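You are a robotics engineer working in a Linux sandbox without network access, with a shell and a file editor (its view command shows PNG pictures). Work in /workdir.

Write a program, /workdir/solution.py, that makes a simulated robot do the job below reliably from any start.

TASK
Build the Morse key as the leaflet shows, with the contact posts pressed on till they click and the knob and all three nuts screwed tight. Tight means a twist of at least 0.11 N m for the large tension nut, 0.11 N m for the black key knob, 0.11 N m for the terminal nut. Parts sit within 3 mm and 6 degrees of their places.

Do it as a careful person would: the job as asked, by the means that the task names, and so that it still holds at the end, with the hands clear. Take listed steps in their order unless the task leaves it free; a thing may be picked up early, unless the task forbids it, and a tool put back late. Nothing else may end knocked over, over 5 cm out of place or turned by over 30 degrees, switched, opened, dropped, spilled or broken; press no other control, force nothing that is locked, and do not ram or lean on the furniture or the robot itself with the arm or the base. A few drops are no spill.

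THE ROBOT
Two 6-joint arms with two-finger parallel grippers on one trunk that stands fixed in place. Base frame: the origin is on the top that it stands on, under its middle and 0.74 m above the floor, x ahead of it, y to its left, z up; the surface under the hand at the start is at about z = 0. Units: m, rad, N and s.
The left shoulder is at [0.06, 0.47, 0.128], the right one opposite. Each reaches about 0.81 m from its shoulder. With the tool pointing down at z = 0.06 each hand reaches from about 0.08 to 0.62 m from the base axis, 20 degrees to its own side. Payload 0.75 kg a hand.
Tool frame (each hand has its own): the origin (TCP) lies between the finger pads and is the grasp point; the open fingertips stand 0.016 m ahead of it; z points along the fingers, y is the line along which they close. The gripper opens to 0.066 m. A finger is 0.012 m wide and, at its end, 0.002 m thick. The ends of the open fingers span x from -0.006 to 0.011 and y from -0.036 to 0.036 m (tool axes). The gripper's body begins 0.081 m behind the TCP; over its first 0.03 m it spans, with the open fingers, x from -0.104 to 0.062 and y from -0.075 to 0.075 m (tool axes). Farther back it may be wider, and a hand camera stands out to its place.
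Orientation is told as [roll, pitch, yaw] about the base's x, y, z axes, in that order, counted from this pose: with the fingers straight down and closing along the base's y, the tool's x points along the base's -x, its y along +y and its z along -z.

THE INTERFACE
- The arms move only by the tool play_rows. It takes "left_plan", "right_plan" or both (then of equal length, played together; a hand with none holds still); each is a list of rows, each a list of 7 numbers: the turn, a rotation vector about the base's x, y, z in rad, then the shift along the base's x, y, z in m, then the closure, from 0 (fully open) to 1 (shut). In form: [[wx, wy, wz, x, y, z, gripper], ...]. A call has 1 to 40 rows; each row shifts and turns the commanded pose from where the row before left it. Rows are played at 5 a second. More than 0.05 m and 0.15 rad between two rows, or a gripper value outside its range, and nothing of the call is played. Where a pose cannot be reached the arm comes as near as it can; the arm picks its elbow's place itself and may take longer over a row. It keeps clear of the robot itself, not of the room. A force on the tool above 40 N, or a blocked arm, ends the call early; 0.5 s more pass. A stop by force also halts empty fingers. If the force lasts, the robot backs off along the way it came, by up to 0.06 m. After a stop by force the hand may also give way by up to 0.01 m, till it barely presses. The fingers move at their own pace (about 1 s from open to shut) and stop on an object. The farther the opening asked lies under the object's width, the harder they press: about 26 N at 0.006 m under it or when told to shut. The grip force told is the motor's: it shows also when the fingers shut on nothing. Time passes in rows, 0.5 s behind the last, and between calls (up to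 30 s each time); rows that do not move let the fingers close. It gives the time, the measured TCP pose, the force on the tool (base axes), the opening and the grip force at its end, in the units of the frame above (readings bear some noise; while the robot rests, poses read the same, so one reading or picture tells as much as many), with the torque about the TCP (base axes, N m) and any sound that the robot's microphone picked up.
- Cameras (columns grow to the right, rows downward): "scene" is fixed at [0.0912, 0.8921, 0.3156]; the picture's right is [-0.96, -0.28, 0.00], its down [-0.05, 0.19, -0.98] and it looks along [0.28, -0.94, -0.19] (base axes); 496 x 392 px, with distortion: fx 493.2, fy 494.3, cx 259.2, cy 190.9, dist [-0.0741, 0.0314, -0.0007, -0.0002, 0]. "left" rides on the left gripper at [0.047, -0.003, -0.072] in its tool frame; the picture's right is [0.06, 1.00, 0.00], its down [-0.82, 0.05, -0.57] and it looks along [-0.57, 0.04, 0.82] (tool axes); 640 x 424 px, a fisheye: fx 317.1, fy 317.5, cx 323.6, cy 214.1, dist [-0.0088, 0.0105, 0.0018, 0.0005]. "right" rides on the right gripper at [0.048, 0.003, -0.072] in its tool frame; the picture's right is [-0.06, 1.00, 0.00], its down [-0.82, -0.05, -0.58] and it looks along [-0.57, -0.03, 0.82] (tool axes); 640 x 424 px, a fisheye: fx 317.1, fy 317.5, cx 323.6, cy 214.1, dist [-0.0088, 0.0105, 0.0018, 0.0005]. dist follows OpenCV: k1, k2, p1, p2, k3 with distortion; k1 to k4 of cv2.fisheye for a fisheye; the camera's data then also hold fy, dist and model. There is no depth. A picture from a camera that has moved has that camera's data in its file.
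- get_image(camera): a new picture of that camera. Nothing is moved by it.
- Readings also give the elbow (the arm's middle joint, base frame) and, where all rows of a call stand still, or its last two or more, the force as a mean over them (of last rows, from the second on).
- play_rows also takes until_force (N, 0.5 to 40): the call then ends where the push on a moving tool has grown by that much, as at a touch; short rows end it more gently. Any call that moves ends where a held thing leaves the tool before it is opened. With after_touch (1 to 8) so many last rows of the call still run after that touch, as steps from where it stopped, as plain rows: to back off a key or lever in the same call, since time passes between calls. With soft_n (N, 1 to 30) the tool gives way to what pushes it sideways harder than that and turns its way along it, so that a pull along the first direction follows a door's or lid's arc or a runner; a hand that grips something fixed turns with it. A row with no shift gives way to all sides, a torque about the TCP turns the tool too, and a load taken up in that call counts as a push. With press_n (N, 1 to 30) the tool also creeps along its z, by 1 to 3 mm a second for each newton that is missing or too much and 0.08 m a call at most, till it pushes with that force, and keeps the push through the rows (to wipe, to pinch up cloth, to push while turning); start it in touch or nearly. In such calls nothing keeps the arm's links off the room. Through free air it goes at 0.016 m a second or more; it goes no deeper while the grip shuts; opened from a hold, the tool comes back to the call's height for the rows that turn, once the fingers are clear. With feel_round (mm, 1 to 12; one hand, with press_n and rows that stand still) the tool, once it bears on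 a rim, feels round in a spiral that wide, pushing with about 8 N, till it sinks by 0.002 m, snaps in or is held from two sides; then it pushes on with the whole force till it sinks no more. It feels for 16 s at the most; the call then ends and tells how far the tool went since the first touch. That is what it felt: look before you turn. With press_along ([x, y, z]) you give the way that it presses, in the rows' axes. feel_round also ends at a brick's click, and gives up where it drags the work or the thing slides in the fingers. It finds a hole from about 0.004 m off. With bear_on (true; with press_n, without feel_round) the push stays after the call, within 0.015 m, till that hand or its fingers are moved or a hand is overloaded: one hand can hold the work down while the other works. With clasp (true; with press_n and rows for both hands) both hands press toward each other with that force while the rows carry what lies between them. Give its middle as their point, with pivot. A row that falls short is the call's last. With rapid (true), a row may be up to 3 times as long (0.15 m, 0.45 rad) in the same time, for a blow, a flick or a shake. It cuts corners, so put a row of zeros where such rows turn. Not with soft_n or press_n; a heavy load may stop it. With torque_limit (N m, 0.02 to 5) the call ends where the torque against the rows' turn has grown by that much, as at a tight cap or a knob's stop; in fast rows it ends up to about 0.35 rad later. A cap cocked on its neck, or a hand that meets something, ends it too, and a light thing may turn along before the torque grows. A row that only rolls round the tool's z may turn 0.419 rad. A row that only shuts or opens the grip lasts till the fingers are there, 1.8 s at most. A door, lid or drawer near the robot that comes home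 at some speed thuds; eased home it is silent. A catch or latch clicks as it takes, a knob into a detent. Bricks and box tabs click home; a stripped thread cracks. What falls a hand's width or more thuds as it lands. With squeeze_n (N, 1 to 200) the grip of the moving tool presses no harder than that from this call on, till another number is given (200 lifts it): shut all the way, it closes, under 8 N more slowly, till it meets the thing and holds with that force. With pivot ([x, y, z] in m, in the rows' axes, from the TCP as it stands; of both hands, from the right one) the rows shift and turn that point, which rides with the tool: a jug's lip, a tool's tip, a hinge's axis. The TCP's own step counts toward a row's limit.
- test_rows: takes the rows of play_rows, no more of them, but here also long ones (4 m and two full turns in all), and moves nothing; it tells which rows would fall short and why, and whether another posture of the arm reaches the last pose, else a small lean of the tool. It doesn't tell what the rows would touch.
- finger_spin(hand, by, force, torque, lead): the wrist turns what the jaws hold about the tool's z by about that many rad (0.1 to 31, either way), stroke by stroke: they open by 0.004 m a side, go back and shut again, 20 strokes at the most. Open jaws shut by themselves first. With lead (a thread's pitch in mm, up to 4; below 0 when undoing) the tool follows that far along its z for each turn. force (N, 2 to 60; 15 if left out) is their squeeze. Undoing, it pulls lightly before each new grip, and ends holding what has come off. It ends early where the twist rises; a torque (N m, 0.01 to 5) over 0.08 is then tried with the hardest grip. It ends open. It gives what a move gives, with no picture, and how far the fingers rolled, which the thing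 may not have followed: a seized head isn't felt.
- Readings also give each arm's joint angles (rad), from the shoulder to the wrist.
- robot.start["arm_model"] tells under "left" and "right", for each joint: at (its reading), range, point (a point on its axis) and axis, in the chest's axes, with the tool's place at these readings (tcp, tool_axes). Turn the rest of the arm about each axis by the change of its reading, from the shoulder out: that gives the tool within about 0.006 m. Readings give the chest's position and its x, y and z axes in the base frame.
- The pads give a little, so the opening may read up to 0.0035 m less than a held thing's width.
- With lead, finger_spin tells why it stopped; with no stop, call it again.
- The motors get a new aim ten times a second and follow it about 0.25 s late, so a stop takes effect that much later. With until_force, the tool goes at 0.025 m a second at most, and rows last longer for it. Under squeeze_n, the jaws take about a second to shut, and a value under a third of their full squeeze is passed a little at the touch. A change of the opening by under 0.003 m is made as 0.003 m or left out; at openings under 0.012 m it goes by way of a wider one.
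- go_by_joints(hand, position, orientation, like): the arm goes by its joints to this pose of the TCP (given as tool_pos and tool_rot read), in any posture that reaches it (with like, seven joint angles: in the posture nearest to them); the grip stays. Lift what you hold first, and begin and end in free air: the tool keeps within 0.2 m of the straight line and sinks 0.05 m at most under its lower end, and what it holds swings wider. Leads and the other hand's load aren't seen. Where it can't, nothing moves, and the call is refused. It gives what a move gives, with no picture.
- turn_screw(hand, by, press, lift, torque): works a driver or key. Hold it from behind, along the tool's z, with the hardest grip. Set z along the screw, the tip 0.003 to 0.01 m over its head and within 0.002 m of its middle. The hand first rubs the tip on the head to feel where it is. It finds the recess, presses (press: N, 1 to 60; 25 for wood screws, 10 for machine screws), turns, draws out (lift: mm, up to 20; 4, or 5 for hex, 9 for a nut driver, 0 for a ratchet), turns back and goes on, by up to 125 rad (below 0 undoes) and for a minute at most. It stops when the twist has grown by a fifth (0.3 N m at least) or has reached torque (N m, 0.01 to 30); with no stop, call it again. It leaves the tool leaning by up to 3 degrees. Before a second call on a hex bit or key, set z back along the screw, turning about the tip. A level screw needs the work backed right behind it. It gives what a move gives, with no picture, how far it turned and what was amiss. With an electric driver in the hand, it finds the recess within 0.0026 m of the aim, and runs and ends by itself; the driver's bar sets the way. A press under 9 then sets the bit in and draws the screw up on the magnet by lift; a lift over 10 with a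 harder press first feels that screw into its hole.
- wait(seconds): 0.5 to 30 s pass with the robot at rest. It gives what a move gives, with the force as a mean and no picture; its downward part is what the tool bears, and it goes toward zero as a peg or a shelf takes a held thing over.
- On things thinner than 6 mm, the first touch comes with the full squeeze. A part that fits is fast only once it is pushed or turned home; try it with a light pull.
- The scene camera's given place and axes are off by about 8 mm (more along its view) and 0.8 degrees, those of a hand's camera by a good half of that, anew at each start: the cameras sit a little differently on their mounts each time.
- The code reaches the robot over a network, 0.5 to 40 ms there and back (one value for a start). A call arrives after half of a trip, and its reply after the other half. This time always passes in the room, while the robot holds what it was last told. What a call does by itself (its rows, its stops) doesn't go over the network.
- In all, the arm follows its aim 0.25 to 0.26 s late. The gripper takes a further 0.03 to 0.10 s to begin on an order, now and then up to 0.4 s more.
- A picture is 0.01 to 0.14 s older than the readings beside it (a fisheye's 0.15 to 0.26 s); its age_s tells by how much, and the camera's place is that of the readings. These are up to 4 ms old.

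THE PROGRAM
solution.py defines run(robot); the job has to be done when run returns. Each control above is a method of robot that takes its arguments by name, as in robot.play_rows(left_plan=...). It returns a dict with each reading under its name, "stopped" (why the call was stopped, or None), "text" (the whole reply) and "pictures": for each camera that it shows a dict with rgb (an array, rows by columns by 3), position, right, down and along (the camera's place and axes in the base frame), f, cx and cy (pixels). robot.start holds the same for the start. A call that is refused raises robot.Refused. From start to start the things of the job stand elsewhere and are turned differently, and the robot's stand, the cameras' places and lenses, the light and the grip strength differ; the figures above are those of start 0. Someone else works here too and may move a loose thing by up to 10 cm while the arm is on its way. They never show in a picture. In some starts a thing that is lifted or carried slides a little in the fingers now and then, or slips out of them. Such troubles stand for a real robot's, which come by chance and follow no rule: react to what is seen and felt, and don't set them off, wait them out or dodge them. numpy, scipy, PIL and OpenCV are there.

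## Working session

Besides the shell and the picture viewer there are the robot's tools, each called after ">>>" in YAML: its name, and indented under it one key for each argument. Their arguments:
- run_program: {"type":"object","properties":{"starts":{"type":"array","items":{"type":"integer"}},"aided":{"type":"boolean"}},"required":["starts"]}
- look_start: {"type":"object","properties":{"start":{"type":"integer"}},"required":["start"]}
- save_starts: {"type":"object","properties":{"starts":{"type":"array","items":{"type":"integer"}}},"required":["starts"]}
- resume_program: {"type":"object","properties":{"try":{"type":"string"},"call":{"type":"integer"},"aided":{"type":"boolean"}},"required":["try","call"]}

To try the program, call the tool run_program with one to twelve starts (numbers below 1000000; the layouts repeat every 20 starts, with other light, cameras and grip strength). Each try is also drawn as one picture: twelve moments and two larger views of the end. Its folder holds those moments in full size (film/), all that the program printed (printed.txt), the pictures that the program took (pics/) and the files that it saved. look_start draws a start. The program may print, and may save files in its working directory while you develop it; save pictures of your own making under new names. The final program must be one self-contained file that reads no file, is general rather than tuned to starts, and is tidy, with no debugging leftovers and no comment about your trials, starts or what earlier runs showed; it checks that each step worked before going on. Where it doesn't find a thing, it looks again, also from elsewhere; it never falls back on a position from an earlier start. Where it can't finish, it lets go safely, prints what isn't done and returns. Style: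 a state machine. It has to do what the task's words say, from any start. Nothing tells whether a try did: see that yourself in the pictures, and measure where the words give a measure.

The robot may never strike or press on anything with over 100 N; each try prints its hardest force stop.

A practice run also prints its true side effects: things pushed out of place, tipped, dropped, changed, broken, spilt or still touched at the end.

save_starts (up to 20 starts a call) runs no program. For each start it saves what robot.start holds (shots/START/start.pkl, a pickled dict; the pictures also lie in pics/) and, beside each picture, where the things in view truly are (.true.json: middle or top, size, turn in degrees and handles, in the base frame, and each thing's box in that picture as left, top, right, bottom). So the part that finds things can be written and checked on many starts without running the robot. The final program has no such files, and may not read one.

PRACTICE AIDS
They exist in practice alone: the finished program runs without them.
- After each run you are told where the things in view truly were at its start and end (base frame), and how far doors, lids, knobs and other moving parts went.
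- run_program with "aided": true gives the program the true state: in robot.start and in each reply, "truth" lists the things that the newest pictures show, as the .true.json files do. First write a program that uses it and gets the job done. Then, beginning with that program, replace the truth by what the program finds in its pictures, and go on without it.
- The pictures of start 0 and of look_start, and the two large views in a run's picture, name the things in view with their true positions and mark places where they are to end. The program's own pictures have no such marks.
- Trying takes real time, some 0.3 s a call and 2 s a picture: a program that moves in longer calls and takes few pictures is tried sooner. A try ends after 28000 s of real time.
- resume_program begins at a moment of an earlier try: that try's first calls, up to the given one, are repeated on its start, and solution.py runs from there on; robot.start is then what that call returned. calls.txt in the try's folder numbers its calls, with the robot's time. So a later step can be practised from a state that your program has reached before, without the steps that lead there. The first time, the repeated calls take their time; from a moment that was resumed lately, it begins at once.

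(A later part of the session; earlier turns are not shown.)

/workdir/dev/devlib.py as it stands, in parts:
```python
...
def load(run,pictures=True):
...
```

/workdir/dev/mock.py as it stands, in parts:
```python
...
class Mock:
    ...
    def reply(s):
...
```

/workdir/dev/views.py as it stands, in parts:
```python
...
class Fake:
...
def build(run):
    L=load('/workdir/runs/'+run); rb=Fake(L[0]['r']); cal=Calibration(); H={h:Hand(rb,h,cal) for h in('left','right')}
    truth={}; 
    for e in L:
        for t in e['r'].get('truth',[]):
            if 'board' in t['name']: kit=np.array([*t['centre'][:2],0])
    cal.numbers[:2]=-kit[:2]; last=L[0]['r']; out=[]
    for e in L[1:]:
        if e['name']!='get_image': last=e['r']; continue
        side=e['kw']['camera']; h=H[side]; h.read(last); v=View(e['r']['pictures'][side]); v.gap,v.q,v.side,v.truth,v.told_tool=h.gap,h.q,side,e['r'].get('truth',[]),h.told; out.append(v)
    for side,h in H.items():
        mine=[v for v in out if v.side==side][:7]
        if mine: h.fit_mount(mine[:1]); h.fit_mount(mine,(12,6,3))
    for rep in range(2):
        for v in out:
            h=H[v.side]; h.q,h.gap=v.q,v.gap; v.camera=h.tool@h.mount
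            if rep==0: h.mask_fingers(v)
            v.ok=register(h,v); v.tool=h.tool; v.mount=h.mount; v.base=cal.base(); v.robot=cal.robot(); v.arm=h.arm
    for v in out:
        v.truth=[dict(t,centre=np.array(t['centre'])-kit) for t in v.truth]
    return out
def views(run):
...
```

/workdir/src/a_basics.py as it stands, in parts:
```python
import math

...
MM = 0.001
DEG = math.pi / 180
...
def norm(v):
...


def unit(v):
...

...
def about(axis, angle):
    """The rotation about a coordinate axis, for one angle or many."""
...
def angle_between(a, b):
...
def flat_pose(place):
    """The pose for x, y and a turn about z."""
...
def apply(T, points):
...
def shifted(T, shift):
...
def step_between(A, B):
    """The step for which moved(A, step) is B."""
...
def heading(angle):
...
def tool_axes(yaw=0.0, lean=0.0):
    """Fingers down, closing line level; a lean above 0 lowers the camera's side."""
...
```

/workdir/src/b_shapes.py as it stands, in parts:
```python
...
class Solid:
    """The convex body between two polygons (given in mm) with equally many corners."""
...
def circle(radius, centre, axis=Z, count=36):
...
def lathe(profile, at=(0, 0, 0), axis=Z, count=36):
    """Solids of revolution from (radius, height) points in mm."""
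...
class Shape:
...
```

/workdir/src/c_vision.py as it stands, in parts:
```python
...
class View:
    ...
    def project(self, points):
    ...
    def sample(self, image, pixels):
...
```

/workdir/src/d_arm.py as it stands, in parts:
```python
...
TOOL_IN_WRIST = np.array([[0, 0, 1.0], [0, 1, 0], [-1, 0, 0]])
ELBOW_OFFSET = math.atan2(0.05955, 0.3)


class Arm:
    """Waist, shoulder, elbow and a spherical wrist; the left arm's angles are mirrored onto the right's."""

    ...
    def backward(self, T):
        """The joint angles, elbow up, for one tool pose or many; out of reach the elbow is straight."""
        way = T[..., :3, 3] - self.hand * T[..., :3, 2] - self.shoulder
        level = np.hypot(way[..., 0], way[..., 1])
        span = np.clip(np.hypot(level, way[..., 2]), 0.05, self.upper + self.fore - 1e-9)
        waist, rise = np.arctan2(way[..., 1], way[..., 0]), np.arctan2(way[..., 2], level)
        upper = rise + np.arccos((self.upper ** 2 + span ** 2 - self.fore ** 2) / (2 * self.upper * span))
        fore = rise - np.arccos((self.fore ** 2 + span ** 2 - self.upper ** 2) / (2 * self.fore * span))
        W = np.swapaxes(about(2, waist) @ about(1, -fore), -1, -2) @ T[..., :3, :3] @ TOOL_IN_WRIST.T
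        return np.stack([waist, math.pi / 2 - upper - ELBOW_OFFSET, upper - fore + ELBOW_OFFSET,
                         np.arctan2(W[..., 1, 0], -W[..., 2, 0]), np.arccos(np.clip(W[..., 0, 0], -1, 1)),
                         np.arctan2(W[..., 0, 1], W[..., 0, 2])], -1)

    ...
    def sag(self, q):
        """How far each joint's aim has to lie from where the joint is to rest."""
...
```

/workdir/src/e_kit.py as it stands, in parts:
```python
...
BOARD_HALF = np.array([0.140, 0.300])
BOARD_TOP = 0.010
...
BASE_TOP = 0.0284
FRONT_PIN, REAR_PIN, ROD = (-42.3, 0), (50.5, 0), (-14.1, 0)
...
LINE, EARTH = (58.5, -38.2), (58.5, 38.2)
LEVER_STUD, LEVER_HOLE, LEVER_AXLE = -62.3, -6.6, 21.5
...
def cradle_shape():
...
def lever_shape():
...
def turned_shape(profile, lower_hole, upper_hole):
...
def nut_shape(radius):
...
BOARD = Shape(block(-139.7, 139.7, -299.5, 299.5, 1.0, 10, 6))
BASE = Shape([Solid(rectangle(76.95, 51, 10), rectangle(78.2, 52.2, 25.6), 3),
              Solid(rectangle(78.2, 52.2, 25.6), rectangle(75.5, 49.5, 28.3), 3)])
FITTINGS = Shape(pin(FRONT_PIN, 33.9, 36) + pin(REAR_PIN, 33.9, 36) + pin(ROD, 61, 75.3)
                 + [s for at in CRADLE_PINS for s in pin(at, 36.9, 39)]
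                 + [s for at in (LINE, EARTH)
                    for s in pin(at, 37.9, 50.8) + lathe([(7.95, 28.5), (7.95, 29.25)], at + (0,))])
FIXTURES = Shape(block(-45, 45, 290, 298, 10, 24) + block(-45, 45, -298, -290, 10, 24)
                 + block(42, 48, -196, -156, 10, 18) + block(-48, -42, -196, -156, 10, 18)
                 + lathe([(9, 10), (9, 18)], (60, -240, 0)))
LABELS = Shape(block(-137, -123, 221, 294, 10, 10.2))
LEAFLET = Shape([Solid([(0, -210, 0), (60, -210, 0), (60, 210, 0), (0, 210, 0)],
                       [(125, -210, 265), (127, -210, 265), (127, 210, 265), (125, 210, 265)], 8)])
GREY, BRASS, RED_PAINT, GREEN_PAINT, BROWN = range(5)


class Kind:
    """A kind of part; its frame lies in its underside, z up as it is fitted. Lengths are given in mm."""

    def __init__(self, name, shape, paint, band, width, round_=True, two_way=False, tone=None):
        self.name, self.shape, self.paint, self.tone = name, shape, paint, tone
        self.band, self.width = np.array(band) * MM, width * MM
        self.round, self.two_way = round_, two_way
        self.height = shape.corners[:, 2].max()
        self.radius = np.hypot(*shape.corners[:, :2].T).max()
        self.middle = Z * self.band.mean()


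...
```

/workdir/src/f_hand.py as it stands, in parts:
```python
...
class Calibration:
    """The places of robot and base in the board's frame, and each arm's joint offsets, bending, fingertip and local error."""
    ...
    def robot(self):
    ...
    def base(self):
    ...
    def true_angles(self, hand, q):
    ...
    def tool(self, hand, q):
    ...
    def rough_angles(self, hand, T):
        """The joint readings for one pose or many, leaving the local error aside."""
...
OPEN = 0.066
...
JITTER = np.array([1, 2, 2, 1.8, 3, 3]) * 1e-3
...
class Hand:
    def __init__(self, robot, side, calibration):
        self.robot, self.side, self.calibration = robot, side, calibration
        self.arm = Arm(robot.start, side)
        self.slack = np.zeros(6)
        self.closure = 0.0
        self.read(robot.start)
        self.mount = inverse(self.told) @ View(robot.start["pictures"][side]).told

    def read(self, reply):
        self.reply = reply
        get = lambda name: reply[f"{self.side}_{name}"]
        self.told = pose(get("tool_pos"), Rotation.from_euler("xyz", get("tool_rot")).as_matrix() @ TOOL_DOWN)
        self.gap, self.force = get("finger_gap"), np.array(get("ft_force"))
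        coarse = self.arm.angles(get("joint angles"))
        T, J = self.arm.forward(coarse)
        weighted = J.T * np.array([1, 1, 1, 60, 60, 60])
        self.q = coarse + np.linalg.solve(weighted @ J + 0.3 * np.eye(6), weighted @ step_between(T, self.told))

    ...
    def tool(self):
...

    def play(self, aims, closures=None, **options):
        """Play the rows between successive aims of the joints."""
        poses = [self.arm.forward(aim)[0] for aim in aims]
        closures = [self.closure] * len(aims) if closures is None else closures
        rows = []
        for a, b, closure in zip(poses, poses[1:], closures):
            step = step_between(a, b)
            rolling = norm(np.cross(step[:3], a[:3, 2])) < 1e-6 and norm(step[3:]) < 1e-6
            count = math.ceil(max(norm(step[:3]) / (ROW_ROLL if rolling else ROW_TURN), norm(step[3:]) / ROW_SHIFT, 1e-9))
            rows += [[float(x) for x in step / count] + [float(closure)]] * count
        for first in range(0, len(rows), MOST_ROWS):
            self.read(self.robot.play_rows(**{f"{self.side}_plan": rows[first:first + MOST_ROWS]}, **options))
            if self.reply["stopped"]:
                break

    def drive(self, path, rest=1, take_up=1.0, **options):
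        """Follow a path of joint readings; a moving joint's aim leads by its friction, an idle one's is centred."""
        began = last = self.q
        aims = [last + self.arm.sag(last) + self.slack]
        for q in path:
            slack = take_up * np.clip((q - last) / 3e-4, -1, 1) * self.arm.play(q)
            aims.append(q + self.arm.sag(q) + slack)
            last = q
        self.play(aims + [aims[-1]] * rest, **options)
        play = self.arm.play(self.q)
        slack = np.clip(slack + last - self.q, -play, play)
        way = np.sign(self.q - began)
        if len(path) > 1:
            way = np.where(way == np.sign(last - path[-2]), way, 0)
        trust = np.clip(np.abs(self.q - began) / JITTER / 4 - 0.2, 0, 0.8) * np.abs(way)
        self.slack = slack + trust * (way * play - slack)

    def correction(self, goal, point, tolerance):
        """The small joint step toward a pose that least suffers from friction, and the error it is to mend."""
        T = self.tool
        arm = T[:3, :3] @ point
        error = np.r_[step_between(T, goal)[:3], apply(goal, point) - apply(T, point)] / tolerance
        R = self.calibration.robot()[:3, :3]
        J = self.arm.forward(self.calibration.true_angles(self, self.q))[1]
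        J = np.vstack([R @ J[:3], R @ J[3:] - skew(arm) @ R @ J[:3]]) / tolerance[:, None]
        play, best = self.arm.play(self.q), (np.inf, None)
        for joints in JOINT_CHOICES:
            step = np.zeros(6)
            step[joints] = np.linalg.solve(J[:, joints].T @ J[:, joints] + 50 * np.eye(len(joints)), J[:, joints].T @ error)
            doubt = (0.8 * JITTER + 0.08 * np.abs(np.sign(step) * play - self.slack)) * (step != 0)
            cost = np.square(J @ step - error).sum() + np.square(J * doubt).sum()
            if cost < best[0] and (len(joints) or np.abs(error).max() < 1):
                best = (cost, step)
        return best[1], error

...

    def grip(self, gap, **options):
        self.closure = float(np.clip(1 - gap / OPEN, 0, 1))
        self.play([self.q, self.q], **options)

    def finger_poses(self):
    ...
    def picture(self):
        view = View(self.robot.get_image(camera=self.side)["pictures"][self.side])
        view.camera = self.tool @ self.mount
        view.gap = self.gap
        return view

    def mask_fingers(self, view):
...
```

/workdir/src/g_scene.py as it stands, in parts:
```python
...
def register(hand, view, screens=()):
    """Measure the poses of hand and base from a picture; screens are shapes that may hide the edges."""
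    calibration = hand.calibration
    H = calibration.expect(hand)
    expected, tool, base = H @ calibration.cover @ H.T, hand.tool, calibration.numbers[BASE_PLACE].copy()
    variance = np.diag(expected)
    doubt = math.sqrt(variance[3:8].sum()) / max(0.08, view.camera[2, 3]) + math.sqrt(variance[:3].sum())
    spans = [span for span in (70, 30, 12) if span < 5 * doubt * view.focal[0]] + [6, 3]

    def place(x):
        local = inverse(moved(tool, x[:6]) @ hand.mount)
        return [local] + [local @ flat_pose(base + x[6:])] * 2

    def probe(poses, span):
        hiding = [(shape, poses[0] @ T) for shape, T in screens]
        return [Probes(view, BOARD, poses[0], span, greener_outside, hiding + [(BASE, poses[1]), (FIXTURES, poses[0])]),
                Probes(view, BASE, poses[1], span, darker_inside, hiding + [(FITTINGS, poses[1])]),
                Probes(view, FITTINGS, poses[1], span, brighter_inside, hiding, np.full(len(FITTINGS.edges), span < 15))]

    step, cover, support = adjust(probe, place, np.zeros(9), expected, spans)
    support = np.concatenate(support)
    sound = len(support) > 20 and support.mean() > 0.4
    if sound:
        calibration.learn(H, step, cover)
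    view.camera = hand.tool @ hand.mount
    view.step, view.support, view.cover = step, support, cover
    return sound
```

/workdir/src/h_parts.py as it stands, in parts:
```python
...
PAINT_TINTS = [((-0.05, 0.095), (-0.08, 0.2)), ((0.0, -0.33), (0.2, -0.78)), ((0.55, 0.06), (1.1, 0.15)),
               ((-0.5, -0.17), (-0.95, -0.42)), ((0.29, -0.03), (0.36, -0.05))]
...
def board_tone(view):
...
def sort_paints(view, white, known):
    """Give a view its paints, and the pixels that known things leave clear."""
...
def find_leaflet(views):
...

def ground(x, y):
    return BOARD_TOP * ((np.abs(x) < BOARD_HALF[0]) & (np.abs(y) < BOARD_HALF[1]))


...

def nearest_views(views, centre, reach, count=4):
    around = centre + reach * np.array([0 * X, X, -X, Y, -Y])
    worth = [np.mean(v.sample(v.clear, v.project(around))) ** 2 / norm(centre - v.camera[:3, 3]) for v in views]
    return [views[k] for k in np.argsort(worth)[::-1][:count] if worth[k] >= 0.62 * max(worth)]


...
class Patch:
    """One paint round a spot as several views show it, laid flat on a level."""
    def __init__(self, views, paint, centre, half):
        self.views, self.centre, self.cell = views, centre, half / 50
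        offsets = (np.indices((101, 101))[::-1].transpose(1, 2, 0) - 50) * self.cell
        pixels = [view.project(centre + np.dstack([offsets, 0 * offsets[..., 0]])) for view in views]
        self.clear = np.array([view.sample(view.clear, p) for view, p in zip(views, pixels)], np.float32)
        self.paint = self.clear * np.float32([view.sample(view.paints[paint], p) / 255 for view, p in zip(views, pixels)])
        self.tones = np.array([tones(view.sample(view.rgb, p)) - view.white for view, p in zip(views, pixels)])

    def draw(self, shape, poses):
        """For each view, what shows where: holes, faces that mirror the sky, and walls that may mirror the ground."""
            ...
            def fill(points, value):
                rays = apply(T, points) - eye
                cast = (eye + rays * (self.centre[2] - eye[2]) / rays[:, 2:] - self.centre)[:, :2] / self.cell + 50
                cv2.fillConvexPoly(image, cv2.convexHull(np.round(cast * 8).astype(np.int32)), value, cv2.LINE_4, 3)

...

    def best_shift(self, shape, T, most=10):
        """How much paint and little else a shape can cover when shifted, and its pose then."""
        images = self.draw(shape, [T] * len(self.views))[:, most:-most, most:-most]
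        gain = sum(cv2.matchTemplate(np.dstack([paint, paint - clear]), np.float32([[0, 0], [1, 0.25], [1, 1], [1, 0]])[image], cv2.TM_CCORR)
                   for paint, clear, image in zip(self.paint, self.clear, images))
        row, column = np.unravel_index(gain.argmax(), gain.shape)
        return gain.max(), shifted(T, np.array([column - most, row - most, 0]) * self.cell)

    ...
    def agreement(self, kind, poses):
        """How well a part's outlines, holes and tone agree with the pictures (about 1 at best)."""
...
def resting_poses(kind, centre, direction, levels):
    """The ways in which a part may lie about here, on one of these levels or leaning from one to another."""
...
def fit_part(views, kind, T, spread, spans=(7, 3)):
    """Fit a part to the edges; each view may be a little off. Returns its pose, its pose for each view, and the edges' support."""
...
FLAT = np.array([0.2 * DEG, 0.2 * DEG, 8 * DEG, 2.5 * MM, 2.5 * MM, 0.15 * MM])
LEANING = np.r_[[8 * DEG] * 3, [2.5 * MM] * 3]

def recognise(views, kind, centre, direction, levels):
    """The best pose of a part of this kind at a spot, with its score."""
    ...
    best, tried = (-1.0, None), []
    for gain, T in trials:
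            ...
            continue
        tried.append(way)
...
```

```bash
cd /workdir; python - <<'E'
p='src/d_arm.py'; s=open(p).read()
s=s.replace('''ELBOW_OFFSET = math.atan2(0.05955, 0.3)
''','''ELBOW_OFFSET = math.atan2(0.05955, 0.3)
LEAST_BEND = 0.25
LOWEST_ANGLES = np.array([-2.0, -0.7, 0.49, -2.4, 0.35, -2.9])
HIGHEST_ANGLES = np.array([2.0, 1.17, 2.75, 2.4, 2.02, 2.9])
''')
s=s.replace("out of reach the elbow is straight.","what is out of reach is drawn nearer.")
s=s.replace("0.05, self.upper + self.fore - 1e-9)","0.05, (self.upper + self.fore) * math.cos(LEAST_BEND / 2))")
open(p,'w').write(s)

p='src/e_kit.py'; s=open(p).read()
s=s[:s.index('class Kind:')]+'''TRUNK = Shape(lathe([(80, 0), (80, 600)], count=12))
GREY, BRASS, RED_PAINT, GREEN_PAINT, BROWN = range(5)


class Kind:
    """A kind of part; its frame lies in its underside, z up as it is fitted.

    It is gripped across y, where it is so wide, at one of the heights (the best comes first; all in mm).
    Its tone is its blueness and brightness against the board's.
    """

    def __init__(self, name, shape, paint, width, heights, most_lean=18, round_=True, two_way=False, tone=None):
        self.name, self.shape, self.paint, self.tone = name, shape, paint, tone
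        self.width, self.heights, self.most_lean = width * MM, np.array(heights) * MM, most_lean * DEG
        self.round, self.two_way = round_, two_way
        self.height = shape.corners[:, 2].max()
        self.radius = np.hypot(*shape.corners[:, :2].T).max()
        self.middle = Z * (self.height / 2 if round_ else self.heights[0])
        self.points = shape.edges[::max(1, len(shape.edges) // 90), 0]


COLLAR = turned_shape([(7.5, 0), (7.5, 9.8)], 2.9, 2.9)
POST = Kind("contact post", turned_shape([(7, 0), (7, 17), (3, 20)], 3.2, 0), GREY, 14, (10, 12.5, 8), 9, tone=(0.16, 0.15))
SPRING = Kind("coil spring", turned_shape([(5.9, 0), (5.9, 20)], 4.3, 4.3), GREY, 12, (11, 14, 8),
              two_way=True, tone=(0.13, -0.2))
CRADLE = Kind("brass bearing cradle", cradle_shape(), BRASS, 30, (19, 22), round_=False)
RED = Kind("red collar", COLLAR, RED_PAINT, 15, (5.8, 7.3), two_way=True)
GREEN = Kind("green collar", COLLAR, GREEN_PAINT, 15, (5.8, 7.3), two_way=True)
NUT = Kind("terminal nut", nut_shape(8.2), GREY, 16.4, (8.6, 10.3), 7, tone=(0.16, 0.15))
LEVER = Kind("brass key lever", lever_shape(), BRASS, 12, (6, 8), round_=False)
PLATE = Kind("brown finger plate", turned_shape([(20, 0), (20, 4.3)], 2.85, 2.85), BROWN, 40, (2, 4.7), two_way=True)
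BUSH = Kind("white bush", turned_shape([(8, 0), (8, 7.8)], 2.85, 2.85), GREY, 16, (5.4, 6.6), two_way=True, tone=(0.09, 0.3))
KNOB = Kind("black key knob", turned_shape([(7.1, 0), (7.1, 11), (13.5, 13.8), (13.5, 22.5), (9.7, 26.3), (1, 28.3)], 3, 0),
            GREY, 27, (18.5, 20.5), 7, tone=(0.17, -0.7))
TENSION_NUT = Kind("large tension nut", nut_shape(10.7), BRASS, 21.4, (8.6, 10.3), 7)
KINDS = [POST, SPRING, CRADLE, RED, GREEN, NUT, LEVER, PLATE, BUSH, KNOB, TENSION_NUT]


class Step:
    """A part's place on the base or on the lever, the tip of what it goes over, and its thread's length (all in mm)."""

    def __init__(self, kind, at, level, tip, thread=0.0, on_lever=False):
        self.kind, self.on_lever = kind, on_lever
        self.place = pose(np.array(at + (level,)) * MM)
        self.rise, self.thread = (tip - level) * MM, thread * MM


STEPS = [Step(POST, FRONT_PIN, 28.4, 36), Step(POST, REAR_PIN, 28.4, 36),
         Step(SPRING, ROD, 28.4, 75.3), Step(CRADLE, (14.1, 0), 28.4, 39),
         Step(RED, LINE, 30, 50.8), Step(GREEN, EARTH, 30, 50.8),
         Step(NUT, LINE, 40, 50.8, 4.8), Step(NUT, EARTH, 40, 50.8, 4.8),
         Step(LEVER, (-7.4, 0), 48.3, 75.3),
         Step(PLATE, (LEVER_STUD, 0), 9.8, 24, on_lever=True), Step(BUSH, ROD, 58, 75.3),
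         Step(TENSION_NUT, ROD, 66, 75.3, 4.8), Step(KNOB, (LEVER_STUD, 0), 14.2, 24, 4.8, on_lever=True)]
'''
s=s.replace("8)])\nGREY, BRASS, RED_PAINT, GREEN_PAINT, BROWN = range(5)\n\n\nTRUNK","8)])\nTRUNK")
open(p,'w').write(s)

p='src/f_hand.py'; s=open(p).read()
a=s.index("    def drive("); b=s.index("    def correction(")
s=s[:a]+'''    def drive(self, path, rest=1, take_up=1.0, touching=False):
        """Follow a path of joint readings; a moving joint's aim leads by its friction, an idle one's is centred.

        Where the tool is touching, what it falls short by is kept in mind as a push. Tells whether it ran to the end.
        """
        began = last = self.q
        aims = [last + self.arm.sag(last) + self.slack]
        for q in path:
            slack = take_up * np.clip((q - last) / 3e-4, -1, 1) * self.arm.play(q)
            aims.append(q + self.arm.sag(q) + slack)
            last = q
        self.play(aims + [aims[-1]] * rest)
        self.slack = slack + last - self.q
        if self.reply["stopped"]:
            self.slack = -self.arm.sag(self.q)
        elif not touching:
            play, way = self.arm.play(self.q), np.sign(self.q - began)
            if len(path) > 1:
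                way = np.where(way == np.sign(last - path[-2]), way, 0)
            trust = np.clip(np.abs(self.q - began) / JITTER / 4 - 0.2, 0, 0.8) * np.abs(way)
            self.slack = (1 - trust) * np.clip(self.slack, -play, play) + trust * way * play
        return not self.reply["stopped"]

    def strain(self, tools):
        """How awkward each of these tool poses is for the arm; infinite where it cannot take it."""
        q = self.calibration.rough_angles(self, tools)
        possible = ((q > LOWEST_ANGLES) & (q < HIGHEST_ANGLES)).all(-1) & (self.calibration.true_angles(self, q)[..., 2] > 0.49)
        excess = np.stack([(0.9 - q[..., 2]) / 0.4, (0.7 - q[..., 4]) / 0.35, (q[..., 4] - 1.8) / 0.25,
                           np.abs(q[..., 3]) / 1.6, np.abs(q[..., 5]) / 5])
        return np.where(possible, np.square(excess.clip(0)).sum(0), np.inf)

'''+s[b:]
s=s.replace('''    def play(self, aims, closures=None, **options):''','''    def play(self, aims):''')
s=s.replace('''        closures = [self.closure] * len(aims) if closures is None else closures
''','')
s=s.replace("for a, b, closure in zip(poses, poses[1:], closures):","for a, b in zip(poses, poses[1:]):").replace("[float(closure)]]","[self.closure]]").replace("MOST_ROWS]}, **options))","MOST_ROWS]}))")
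s=s.replace('''    def grip(self, gap, **options):
        self.closure = float(np.clip(1 - gap / OPEN, 0, 1))
        self.play([self.q, self.q], **options)
''','''    def aim_gap(self, gap):
        self.closure = float(np.clip(1 - gap / OPEN, 0, 1))

    def grip(self, gap):
        self.aim_gap(gap)
        self.play([self.q, self.q])

    def holds(self, kind):
        return self.closure == 1 and -0.0045 < self.gap - kind.width < 0.0025
''')
s=s.replace('''        self.gap, self.force = get("finger_gap"), np.array(get("ft_force"))''','''        self.gap, self.twist = get("finger_gap"), -np.array(get("torque")) @ self.told[:3, 2]''')
s=s.replace('''        self.closure = 0.0
        self.read''','''        self.closure, self.white = 0.0, None
        self.read''')
s=s.replace('''        view.gap = self.gap
        return view''','''        view.gap = self.gap
        return view''')
open(p,'w').write(s)

p='src/g_scene.py'; s=open(p).read()
s=s.replace("    view.step, view.support, view.cover = step, support, cover\n","")
open(p,'w').write(s)

p='src/h_parts.py'; s=open(p).read()
a=s.index("def ground(x, y)"); b=s.index("def nearest_views")
s=s[:a]+'''def find_blobs(views, terrain):
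    """The patches of each paint on and around the board, as points two millimetres apart."""
    x, y = np.meshgrid(np.arange(-0.27, 0.24, 2 * MM), np.arange(-0.45, 0.45, 2 * MM), indexing="ij")
    points = np.stack([x, y, 0 * x], -1)
    points[..., 2] = np.minimum(terrain.under(points), BASE_TOP) + 7 * MM
    votes, total = np.zeros((len(PAINT_TINTS),) + x.shape), np.full(x.shape, 0.33 ** -4)
    for view in views:
        pixels = view.project(points)
        weight = view.sample(view.clear, pixels) / np.square(np.square(points - view.camera[:3, 3]).sum(-1))
        votes += [weight * view.sample(paint, pixels) / 255 for paint in view.paints]
        total += weight
    for paint, share in enumerate(votes / total):
        labels, _ = ndimage.label(ndimage.gaussian_filter(share, 0.7) > 0.36)
        for label in np.flatnonzero(np.bincount(labels.ravel())[1:] >= 8) + 1:
            yield paint, points[labels == label]


'''+s[b:]
s=s.replace('''        self.views, self.centre, self.cell = views, centre, half / 50
        offsets = (np.indices((101, 101))[::-1].transpose(1, 2, 0) - 50) * self.cell
''','''        self.views, self.centre, self.cell = views, centre, max(0.6 * MM, half / 85)
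        self.middle, self.most = round(half / self.cell), round(0.009 / self.cell)
        offsets = (np.indices((2 * self.middle + 1,) * 2)[::-1].transpose(1, 2, 0) - self.middle) * self.cell
''')
s=s.replace("/ self.cell + 50","/ self.cell + self.middle")
s=s.replace('''    def best_shift(self, shape, T, most=10):''','''    def best_shift(self, shape, T):''').replace('''        images = self.draw(shape, [T] * len(self.views))[:, most''','''        most = self.most
        images = self.draw(shape, [T] * len(self.views))[:, most''')
s=s[:s.index("def recognise(")]+'''def recognise(views, kind, centre, direction, terrain):
    """The best pose of a part of this kind at a spot, with its score."""
    reach = max(kind.radius, kind.height / 2) + 0.006
    around = centre + np.vstack([circle(share * reach, np.zeros(3)) for share in (0.3, 0.6, 1)])
    levels = set(np.round(terrain.under(around[terrain.under(around) < BASE_TOP + MM] if kind is not LEVER else centre + np.outer(np.linspace(-reach, reach, 40), heading(direction))), 3))
    levels = {level for level in levels if level in (0, 0.01, 0.018, 0.028)} or {BOARD_TOP}
    patch = Patch(nearest_views(views, centre, 0.7 * kind.radius), kind.paint, centre, 0.016 + 1.15 * max(kind.radius, kind.height))
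    trials = sorted((patch.best_shift(kind.shape, T) for T in resting_poses(kind, centre, direction, levels)), key=lambda t: -t[0])
    best, tried = (-1.0, trials[0][1]), []
    for gain, T in trials:
        if len(tried) > 6 or gain < 0.6 * trials[0][0] or any(alike(kind, T, other) for other in tried):
            continue
        tried.append(T)
        flat = abs(T[2, 2] - round(T[2, 2])) < 0.01
        for spread, penalty in [(FLAT, 0)] * int(flat) + [(LEANING, 0.07)] * (len(levels) > 1 or not flat):
            found, poses, support = fit_part(patch.views, kind, T, spread, (12, 6, 3) if kind is LEVER else (7, 3))
            score = patch.agreement(kind, poses) + 0.5 * (support - 0.6) - penalty - terrain.unrest(kind, found)
            if score > best[0]:
                best = (score, found)
    return best


def alike(kind, A, B):
    cosine = A[:3, 2] @ B[:3, 2]
    same_way = max(cosine, -cosine * kind.two_way) > 0.88 and (kind.round or A[:3, 0] @ B[:3, 0] > 0.88)
    return same_way and abs(apply(A, kind.middle)[2] - apply(B, kind.middle)[2]) < 0.005
'''
open(p,'w').write(s)
E
cat > src/i_room.py <<'E'
# --------------------------------------------------------------------------
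# Room for the hand: the heights of things, and ways over them
# --------------------------------------------------------------------------

# What to keep clear sideways and upward (mm). Each point of the hand needs one margin and would like the next.
MARGINS = [(1, 0.8), (3, 1.8), (6, 4), (12, 9)]


def grid(xs, ys, zs):
    return np.stack(np.meshgrid(xs, ys, zs), -1).reshape(-1, 3) * MM


def finger_points():
    rows = []
    for back in (0, 3, 7, 12, 18, 25, 33, 42, 52, 62, 72):
        share = back / 72
        xs = np.linspace(-1.8 - 25.5 * share, 8.3 + 15 * share, 3 if back < 10 else 4)
        rows.append(grid(xs, (7 * share, 1.15 + 29.5 * share), 16 - back))
    return np.vstack(rows + [grid((17, 27), (7, 18, 29), (-39, -49))])


FINGER_POINTS = finger_points()
BODY_POINTS = np.vstack([grid((-32, -2, 28), np.linspace(-75, 75, 9), (-76, -110)), grid((45, 67), (-16, 0, 16), (-70, -95)),
                         grid(np.linspace(-110, -50, 5), (-24, -8, 8, 24), -100), grid(-110, (-24, 0, 24), (-125, -150)),
                         grid((-45, 45), (-45, 0, 45), (-150, -200, -250))])


def hand_points(gap):
    """Points on the hand, and the margin that each needs."""
    side = FINGER_POINTS + Y * gap / 2
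    points = np.vstack([side, side * (1, -1, 1), BODY_POINTS])
    return points, np.digitize(-points[:, 2], (-0.006, 0.019))


class Terrain:
    """The heights of things over the table, a millimetre to a cell."""

    CORNER, SIZE = np.array([-0.5, -0.6]), np.array([900, 1200])

    def __init__(self, things, beneath=None):
        self.heights = np.zeros(self.SIZE, np.float32) if beneath is None else beneath.heights.copy()
        for shape, T in things:
            for solid in shape.solids:
                self._add(solid, T)
        self.padded = np.array([cv2.dilate(self.heights, np.ones((2 * side + 1,) * 2, np.uint8)) + np.float32(up * MM)
                                for side, up in MARGINS])

    def _add(self, solid, T):
        cells = np.array(self.cells(apply(T, solid.corners)))
        (i0, j0), (i1, j1) = cells.min(1), cells.max(1) + 1
        x, y = (np.ogrid[i0:i1, j0:j1][k] * MM + self.CORNER[k] + MM / 2 for k in (0, 1))
        top, bottom = np.inf, -np.inf
        for normal, spot in zip(solid.normals @ T[:3, :3].T, apply(T, solid.spots)):
            slope = normal[2] if abs(normal[2]) > 1e-6 else 1e-6
            level = (normal @ spot - normal[0] * x - normal[1] * y) / slope
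            top, bottom = (np.minimum(top, level), bottom) if slope > 0 else (top, np.maximum(bottom, level))
        self.heights[i0:i1, j0:j1] = np.maximum(self.heights[i0:i1, j0:j1], np.where(top >= bottom, top, 0))

    def cells(self, points):
        return tuple(((points[..., k] - self.CORNER[k]) / MM).astype(int).clip(0, self.SIZE[k] - 1) for k in (0, 1))

    def under(self, points):
        return self.heights[self.cells(points)].astype(float)

    def depths(self, poses, points, margins):
        """How deep each point reaches into its margin, for each pose."""
        world = points @ np.swapaxes(poses[:, :3, :3], 1, 2) + poses[:, None, :3, 3]
        return self.padded[(margins,) + self.cells(world)] - world[..., 2]

    def crowding(self, poses, points, margins):
        """A cost for each pose: small where wished margins are missing, large where needed ones are."""
        needed, wished = self.depths(poses, points, margins).max(1), self.depths(poses, points, margins + 1)
        lacking = sum(np.clip(wished[:, margins == k].max(1) / (2 * MM), 0, 1) for k in set(margins))
        return lacking + (needed > 0) * (15 + needed / MM)

    def unrest(self, kind, T):
        """A penalty for a part that floats or sinks in."""
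        points = apply(T, kind.points)
        under = np.array([self.under(points + 1.5 * MM * way) for way in (X, -X, Y, -Y)])
        floating, sunk = (points[:, 2] - under.max(0)).min(), (under.min(0) - points[:, 2]).max()
        return np.clip(25 * (max(floating, sunk) - MM), 0, 0.2)


def travel(hand, goal, terrain, load=np.zeros((0, 3))):
    """Move to a pose by the shortest of a few ways that keeps hand and load clear; tells whether it arrived."""
    def angles(T, height):
        return np.clip(hand.angles(shifted(T, Z * max(0, height - T[2, 3]))), LOWEST_ANGLES - 0.1, HIGHEST_ANGLES + 0.1)

    points = np.vstack([hand_points(max(hand.gap, OPEN * (1 - hand.closure)))[0], load])
    best = (np.inf, None)
    for height in (0, 0.06, 0.085, 0.11, 0.135, 0.17, 0.21):
        stops = [hand.q, angles(hand.tool, height) if height > hand.tool[2, 3] else hand.q, angles(goal, height), angles(goal, 0)]
        path, cost = [], 0.0
        for a, b in zip(stops, stops[1:]):
            if norm(b - a) < 1e-6:
                continue
            fine = np.linspace(a, b, int(np.abs(b - a)[:5].sum() / 0.04 + abs(b - a)[5] / 0.2) + 3)
            poses = np.array([hand.calibration.tool(hand, q) for q in fine])
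            steps = np.array([step_between(A, B) for A, B in zip(poses, poses[1:])])
            rows = np.r_[0, np.maximum(np.linalg.norm(steps[:, :3], axis=1) / 0.13, np.linalg.norm(steps[:, 3:], axis=1) / 0.036).cumsum()]
            path += [a + (b - a) * share for share in np.interp(np.linspace(0, rows[-1], math.ceil(rows[-1]) + 1)[1:], rows, np.linspace(0, 1, len(rows)))]
            depths = [terrain.depths(poses, points, np.full(len(points), k)).max(1)[1:] > 0 for k in (1, 3)]
            cost += (1 + 2000 * depths[0] + 60 * depths[1]) @ np.diff(rows)
        best = min(best, (cost, path), key=lambda option: option[0])
        if cost < 1.01 * len(path):
            break
    path = best[1]
    if path:
        before = path[-2] if len(path) > 1 else hand.q
        hand.drive(path[:-1] + [0.3 * before + 0.7 * path[-1], path[-1]], rest=2)
    return norm(hand.tool[:3, 3] - goal[:3, 3]) < 0.02
E
cat > src/j_plan.py <<'E'
# --------------------------------------------------------------------------
# Planning: how to take a part, and whether it can go straight to its place
# --------------------------------------------------------------------------

FIT, STAND, LAY = range(3)
ONE_MORE_PASS = 7.0
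WIDE, NARROW = 0.011, 0.007


def spins(count, axis=2):
    return pose(R=about(axis, np.arange(count) * 2 * math.pi / count))


def hold_at(point, lean, yaw=0.0, depth=3.5):
    """The tool's pose in a part's frame, with the pads round a point of it and the tips so far (mm) past it."""
    return pose(point, tool_axes(yaw, lean)) @ pose(-np.array([1.5 + 1.7 * abs(math.sin(lean)), 0, 16 - depth]) * MM)


def holds(kind):
    """All ways to hold a part, with their leans and costs."""
    found = []
    along = [(x * MM, yaw) for x in (-3, -8, 2, -14, 7) for yaw in (0, math.pi)] if kind is LEVER else [(0, 0)]
    for lean in np.r_[np.arange(-180, 180, 6), -3, 3] * DEG:
        for (x, yaw), (rank, height) in itertools.product(along, enumerate(kind.heights)):
            for depth, extra in [(3.5, 0), (1.5, 2)][:1 + int(abs(math.sin(lean)) > 0.5)]:
                cost = 0.6 * rank + extra + (x / 0.01) ** 2 + min(1, (lean / (12 * DEG)) ** 2)
                found.append((hold_at((x, 0, height), lean, yaw, depth), lean, cost))
    return [np.array(column) for column in zip(*found)]


def same_poses(kind, T):
    """The poses that put a part's shape just where T does."""
    if not kind.round:
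        return T @ spins(1 if kind is LEVER else 2)
    if abs(T[2, 2]) < 0.99:
        T = T @ pose(R=about(2, math.atan2(T[2, 1], T[2, 0])))
    poses = T @ spins(36)
    return np.concatenate([poses, poses @ pose(Z * kind.height, about(0, math.pi))]) if kind.two_way else poses


def backed_off(tool, by):
    """The tool drawn back as nearly upward as it can go while the fingers slide past what lies between them."""
    closing = tool[..., :3, 1]
    return shifted(tool, by * unit(Z - closing * closing[..., 2:]))


Move = collections.namedtuple("Move", "cost hand part hold gap goal purpose")


class Planner:
    """Chooses one pass for a part: onto its seat, or to a free spot, standing or lying, from where it gets on better."""

    def __init__(self, hands, terrain, kind, seat, rise):
        self.hands, self.terrain, self.kind, self.rise = hands, terrain, kind, rise
        self.holds, self.leans, self.hold_costs = holds(kind)
        self.seats = same_poses(kind, seat)[:36]
        self.seat_costs = {hand: np.array([self.seat_cost(hand, hold) if abs(lean) <= kind.most_lean + 1e-6 else np.full(len(self.seats), np.inf)
                                           for hold, lean in zip(self.holds, self.leans)]) for hand in hands}

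    def cost(self, hand, tools, gap, bias=0.0, most=400):
        """What speaks against each tool pose; only the most promising are tried for room."""
        cost = np.where(tools[..., 2, 2] < -0.5, bias + np.square(tools[..., 2, 1] / 0.25), np.inf)
        hopeful = np.isfinite(cost) & (np.abs(tools[..., 2, 1]) < 0.55)
        cost[~hopeful] = np.inf
        cost[hopeful] += hand.strain(tools[hopeful])
        flat = cost.reshape(-1)
        order = np.argsort(flat)[:np.isfinite(flat).sum()]
        flat[order[most:]] = np.inf
        for some in np.array_split(order[:most], 1 + min(most, len(order)) // 400):
            flat[some] += self.terrain.crowding(tools.reshape(-1, 4, 4)[some], *hand_points(self.kind.width + gap))
        return cost

    def seat_cost(self, hand, hold):
        tools = self.seats @ hold
        return self.cost(hand, tools, NARROW, hand.strain(shifted(tools, Z * (self.rise + 0.004))) / 2)

    def free_spots(self, turns, near):
        """Poses of the part, turned in these ways, on bare stretches of the board; those far from near cost more."""
        places = grid(np.arange(-112, 113, 28), np.arange(-270, 271, 30), 0)
        lowest = (self.kind.shape.corners @ turns[:, 2, :3].T).min(0)
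        poses = shifted(turns, places[:, None] - turns[:, :3, :3] @ self.kind.middle * (1, 1, 0) + Z * (BOARD_TOP - lowest)[:, None]).reshape(-1, 4, 4)
        points = self.kind.points[::3] @ np.swapaxes(poses[:, :3, :3], 1, 2) + poses[:, None, :3, 3]
        bare = (self.terrain.padded[3][self.terrain.cells(points)] < BOARD_TOP + (MARGINS[3][1] + 0.1) * MM).all(1)
        poses = poses[bare & (np.abs(points[..., :2]) < BOARD_HALF - 0.012).all((1, 2))]
        return poses, 4 * (np.linalg.norm(poses[:, :2, 3] - near[:2], axis=1) + np.linalg.norm(poses[:, :2, 3], axis=1))

    def onward_cost(self, poses, leans, hand_costs):
        """The cost of taking the part again from each of these poses with one of these leans."""
        again = np.array([hold_at(self.kind.middle * (1, 1, 0) + Z * self.kind.heights[0], lean, yaw) for lean, yaw in leans])
        return np.min([self.cost(hand, poses[:, None] @ again, WIDE, extra, 4000).min(1) for hand, extra in hand_costs.items()], 0)

    def goals(self, near):
        """For standing and for lying: the poses to choose from, and what is still to come from each."""
        kind = self.kind
        fitting = {hand: (costs.min(1) + self.hold_costs).min() for hand, costs in self.seat_costs.items()}
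        poses, costs = self.free_spots(spins(1 if kind.round else 12), near)
        costs += ONE_MORE_PASS + self.onward_cost(poses, [(0, k * math.pi / 4) for k in range(0, 8, 1 if kind.round else 4)], fitting)
        if kind.round:
            poses, costs = (poses[:, None] @ spins(18)).reshape(-1, 4, 4), np.repeat(costs, 18)
        goals = {STAND: (poses, costs)}
        if kind not in (LEVER, PLATE):
            poses, costs = self.free_spots(spins(12) @ pose(R=about(1, math.pi / 2)), near)
            standing = {hand: min(cost, min(fitting.values()) + 2) for hand, cost in fitting.items()}
            costs += 2 * ONE_MORE_PASS + 2 + self.onward_cost(poses, [(-38 * DEG, math.pi), (52 * DEG, 0)], standing)
            goals[LAY] = (np.concatenate([poses, poses @ spins(2)[1]]), np.tile(costs, 2))
        return goals

    def plan(self, T, whim):
        """The best pass for the part at pose T; whim(shape) stirs the costs after passes that failed."""
        best, goals = Move(np.inf, *[None] * 6), None
        parts = same_poses(self.kind, T)
        tools = parts[:, None] @ self.holds
        takes = []
        for hand, (gap, extra) in itertools.product(self.hands, [(WIDE, 0), (NARROW, 1)]):
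            costs = self.cost(hand, tools, gap, self.hold_costs + extra + whim(tools.shape[:2]), 4000)
            takes += [(costs[i, k], hand, i, k, gap) for k, i in enumerate(costs.argmin(0)) if np.isfinite(costs[i, k])]
        takes.sort(key=lambda take: take[0])
        for cost, hand, i, k, gap in takes:
            costs = cost + self.seat_costs[hand][k]
            if costs.min() < best.cost:
                best = Move(costs.min(), hand, parts[i], self.holds[k], gap, self.seats[costs.argmin()], FIT)
        least, tried = min(costs.min() for costs in self.seat_costs.values()) + ONE_MORE_PASS, set()
        for cost, hand, i, k, gap in takes:
            if cost + least < best.cost and (hand, k) not in tried:
                tried.add((hand, k))
                goals = goals or self.goals(T[:3, 3])
                for purpose, (poses, onward) in goals.items():
                    for drop, extra in ((0.5 * MM, 0), (2.5 * MM, 1.5)):
                        bias = np.where(cost + extra + onward < best.cost, cost + extra + onward, np.inf)
                        costs = self.cost(hand, shifted(poses @ self.holds[k], Z * drop), NARROW, bias, 150)
                        if len(costs) and costs.min() < best.cost:
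                            best = Move(costs.min(), hand, parts[i], self.holds[k], gap, shifted(poses[costs.argmin()], Z * drop), purpose)
        return best


def outlook(hands, terrain, centre, wish, distance):
    """A hand, and a pose from which its camera sees a point as nearly as may be from the wished direction."""
    turns = np.array([about(2, yaw) @ about(0, side * DEG) @ tool_axes(0, lean * DEG) for yaw in np.arange(18) * math.pi / 9
                      for side in (0, -20, 20) for lean in (-30, -15, 0, 12, 24, 36)])
    tools = pose(centre, turns) @ pose(-Z * distance)
    options = []
    for hand in hands:
        eye = hand.mount[:3, 3] - Z * distance
        sight = Z * distance + np.outer(np.linspace(0.3, 0.9, 12), eye)
        points, margins = hand_points(OPEN)
        cost = (hand.strain(tools) + 6 * (1 - turns @ unit(eye) @ unit(wish)) + np.square(turns[:, 2, 1] / 0.5)
                + terrain.crowding(tools, np.vstack([points, sight]), np.full(len(points) + len(sight), 2))
                + 0.08 * np.abs(hand.calibration.rough_angles(hand, tools) - hand.q).sum(1))
        options.append((cost.min(), hand, tools[cost.argmin()]))
    return min(options, key=lambda option: option[0])[1:]
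E
sed -i 's/^import math/import collections\nimport enum\nimport itertools\nimport math/' src/a_basics.py
cat > src/k_bench.py <<'E'
# --------------------------------------------------------------------------
# What is known about the things on the table
# --------------------------------------------------------------------------

LEAST_SCORE = 0.3


class Spot:
    """Something loose on the table, with its best pose and score as each kind of part of its paint."""

    def __init__(self, paint, centre, direction):
        self.paint, self.centre, self.direction = paint, centre, direction
        self.fits, self.kind, self.inspected = {}, None, False

    @property
    def pose(self):
        return self.fits[self.kind][1]

    def judge(self, views, kinds, terrain):
        self.fits = {kind: recognise(views, kind, self.centre, self.direction, terrain) for kind in kinds if kind.paint == self.paint}
        self.kind = max(self.fits, key=lambda kind: self.fits[kind][0], default=None)
        return self.kind is not None and self.fits[self.kind][0] > LEAST_SCORE

    @classmethod
    def of_blob(cls, paint, points):
        way = np.linalg.eigh(np.cov(points[:, :2].T))[1][:, 1]
        return cls(paint, points.mean(0), math.atan2(way[1], way[0]))

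    @classmethod
    def of_part(cls, kind, T):
        way = T[:3, 2] if kind.round else T[:3, 0]
        spot = cls(kind.paint, apply(T, kind.middle), math.atan2(way[1], way[0]))
        spot.fits, spot.kind = {kind: (1.0, T)}, kind
        return spot


class Bench:
    def __init__(self, calibration):
        self.calibration = calibration
        self.leaflet = flat_pose((BOARD_HALF[0] + 0.02, 0, 0))
        self.spots, self.fitted, self.clutter = [], [], []
        self.room = None

    def furnish(self):
        still = np.eye(4)
        self.room = Terrain([(BOARD, still), (FIXTURES, still), (LABELS, still), (LEAFLET, self.leaflet),
                             (TRUNK, self.calibration.robot())] + [(shape, still) for shape in self.clutter])

    def mounted(self):
        """The shapes of the fitted parts, with their poses."""
        return [(kind.shape, self.calibration.base() @ T) for kind, T in self.fitted]

    def key(self):
        return [(BASE, self.calibration.base()), (FITTINGS, self.calibration.base())] + self.mounted()

    def ground(self):
        return Terrain(self.key()[:1], self.room)

    def terrain(self, without=None):
        return Terrain(self.key() + [(s.kind.shape, s.pose) for s in self.spots if s is not without], self.room)

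    def seat(self, step):
        lever = [T for kind, T in self.fitted if kind is LEVER and step.on_lever]
        return self.calibration.base() @ (lever[0] if lever else np.eye(4)) @ step.place

    def look(self, hand, screens=()):
        """A new picture, with the camera's pose measured from it."""
        view = hand.picture()
        hand.mask_fingers(view)
        register(hand, view, self.mounted() + list(screens))
        self.paint(hand, view)
        return view

    def paint(self, hand, view):
        white = board_tone(view)
        hand.white = hand.white if white is None else white
        sort_paints(view, hand.white, [(LEAFLET, self.leaflet), (LABELS, np.eye(4))] + self.key())

    def take_stock(self, views, kinds):
        """Find all loose parts of these kinds; large things of a part's paint are kept as clutter."""
        self.spots, self.clutter = [], []
        self.furnish()
        ground = self.ground()
        for paint, points in sorted(find_blobs(views, ground), key=lambda blob: -len(blob[1])):
            spot = Spot.of_blob(paint, points)
            if len(points) > 800:
                outline = cv2.convexHull(np.float32(points[:, :2] / MM))[:, 0]
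                if paint != GREY:
                    self.clutter.append(Shape([Solid(np.insert(outline, 2, 0, 1), np.insert(outline, 2, 70, 1), 50)]))
            elif not self.on_lever(spot) and spot.judge(views, kinds, ground):
                self.spots.append(spot)
        self.furnish()

    def on_lever(self, spot):
        """Whether a spot is only the loose lever's axle or stud."""
        steel = grid(LEVER_AXLE, (-12, 12), 5).tolist() + [np.array([LEVER_STUD, 0, 15]) * MM]
        return any(np.linalg.norm((apply(s.pose, steel) - spot.centre)[:, :2], axis=1).min() < 0.009
                   for s in self.spots if s.kind is LEVER)

    def assign(self, kinds):
        """Share the spots out among the parts still wanted; returns the spots of each part or None."""
        scores = np.array([[max(LEAST_SCORE, s.fits.get(kind, (0,))[0]) for s in self.spots] for kind in kinds]).reshape(len(kinds), -1)
        found = [None] * len(kinds)
        for k, i in zip(*linear_sum_assignment(scores, maximize=True)):
            if scores[k, i] > LEAST_SCORE:
                found[k], self.spots[i].kind = self.spots[i], kinds[k]
        return found
E
cat > dev/plans.py <<'E'
import sys; sys.path.insert(0,'/workdir/dev')
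from views import *
import views as VW, time
from devlib import load
class H0(Hand):
    pass
def setup(r):
    V=views(r); cal=Calibration(); cal.numbers[:3]=V[-1].robot[0,3],V[-1].robot[1,3],math.atan2(V[-1].robot[1,0],V[-1].robot[0,0])
    f=open('/workdir/runs/%s/log.pkl'%r,'rb'); e=pickle.load(f); e=e[0] if isinstance(e,list) else e
    for p in e['r']['pictures'].values(): p['rgb']=cv2.imdecode(np.frombuffer(p['rgb'],np.uint8),cv2.IMREAD_COLOR)
    hands={s:Hand(Fake(e['r']),s,cal) for s in('left','right')}; b=Bench(cal); b.leaflet=find_leaflet(V[:14])
    for v in V: b.paint(hands[v.side],v)
    b.take_stock(V,KINDS); return V,b,list(hands.values())
def truths(V):
    out=[]
    for v in V:
        for t in v.truth:
            if t['name'] in [k.name for k in KINDS]:
                out=[o for o in out if not(o['name']==t['name'] and (norm(o['centre']-t['centre'])<.005 or t['name'] not in('contact post','terminal nut')))]+[t]
    return out
def describe(m):
    if m.hand is None: return 'NONE'
    G=m.part@m.hold; D=m.goal@m.hold; ln=lambda T:math.degrees(math.atan2(-T[2,0],-T[2,2]))
    return '%s%s %.1f(%d,%d>%d%s)'%(m.hand.side[0].upper(),['fit','stand','lay'][m.purpose],m.cost,math.degrees(math.asin(G[2,1])),ln(G),ln(D),'n' if m.gap==NARROW else '')+('' if m.purpose==FIT else '@%d,%d'%tuple(m.goal[:2,3]*1e3))
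if __name__=='__main__':
  for r in sys.argv[1:]:
    t0=time.time(); V,b,hands=setup(r if '_' in r else '019_start'+r); TR=truths(V); t1=time.time()
    found=b.assign([s.kind for s in STEPS]); print(r,len(b.spots),'spots',len(b.clutter),'%.1f s'%(t1-t0))
    for step,spot in zip(STEPS,found):
        k=step.kind
        if spot is None: print('   MISSING',k.name); b.fitted.append((k,b.seat(step))); continue
        near=min(TR,key=lambda t:norm((t['centre']-spot.centre)[:2])); e=(apply(spot.pose,Z*k.height/2)-near['centre'])*1e3; tl=angle_between(spot.pose[:3,2],Z)/DEG; tt=near['tilt']
        if k.two_way: tl,tt=min(tl,180-tl),min(tt,180-tt)
        note='' if k.name==near['name'] and norm(e)<3.5 and abs(tl-tt)<9 else ' BAD %s %s tilt %d/%d'%(near['name'],e.round(1),tl,tt)
        ter=b.terrain(spot); pl=Planner(hands,ter,k,b.seat(step),step.rise); T=spot.pose; txt=[]; worst=0
        for n in range(5):
            m=pl.plan(T,np.zeros); txt.append(describe(m))
            if m.hand is None or m.purpose==FIT: break
            T=m.goal.copy(); T[2,3]-=(apply(T,k.shape.corners)[:,2].min()-.01)
        if note or len(txt)>1 or m.cost>5: print('   %-8s'%k.name.split()[-1],(spot.centre[:2]*1e3).round(),'t%d'%tl,' '.join(txt),note)
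        b.spots.remove(spot); b.fitted.append((k,b.seat(step)))
    print('   %.1f s'%(time.time()-t1))
E
sed -i 's/v.ok=register(h,v); /v.ok=register(h,v); /' dev/views.py; python dev/plans.py 0 1
```

```text
0 15 spots 1 16.7 s
   post     [ 38. 175.] t90 Lstand 11.5(0,42>-48)@56,180 Lfit 0.1(0,0>0) 
   post     [164. -41.] t90 Rstand 14.7(0,42>-48)@-112,-60 Lfit 0.1(0,3>3) 
   2.4 s
1 13 spots 1 14.0 s
   post     [114.  67.] t90 Rstand 11.3(0,-36>54)@28,90 Rfit 0.1(0,0>0) 
   post     [152.  88.] t89 Llay 20.7(0,-12>-12)@8,84 Rstand 9.4(0,-42>48)@0,90 Rfit 0.0(0,0>0) 
   bush     [-156.  -39.] t89 Rstand 14.3(-9,-35>54)@-112,-90 Rfit 0.0(0,0>0) 
   2.4 s
```

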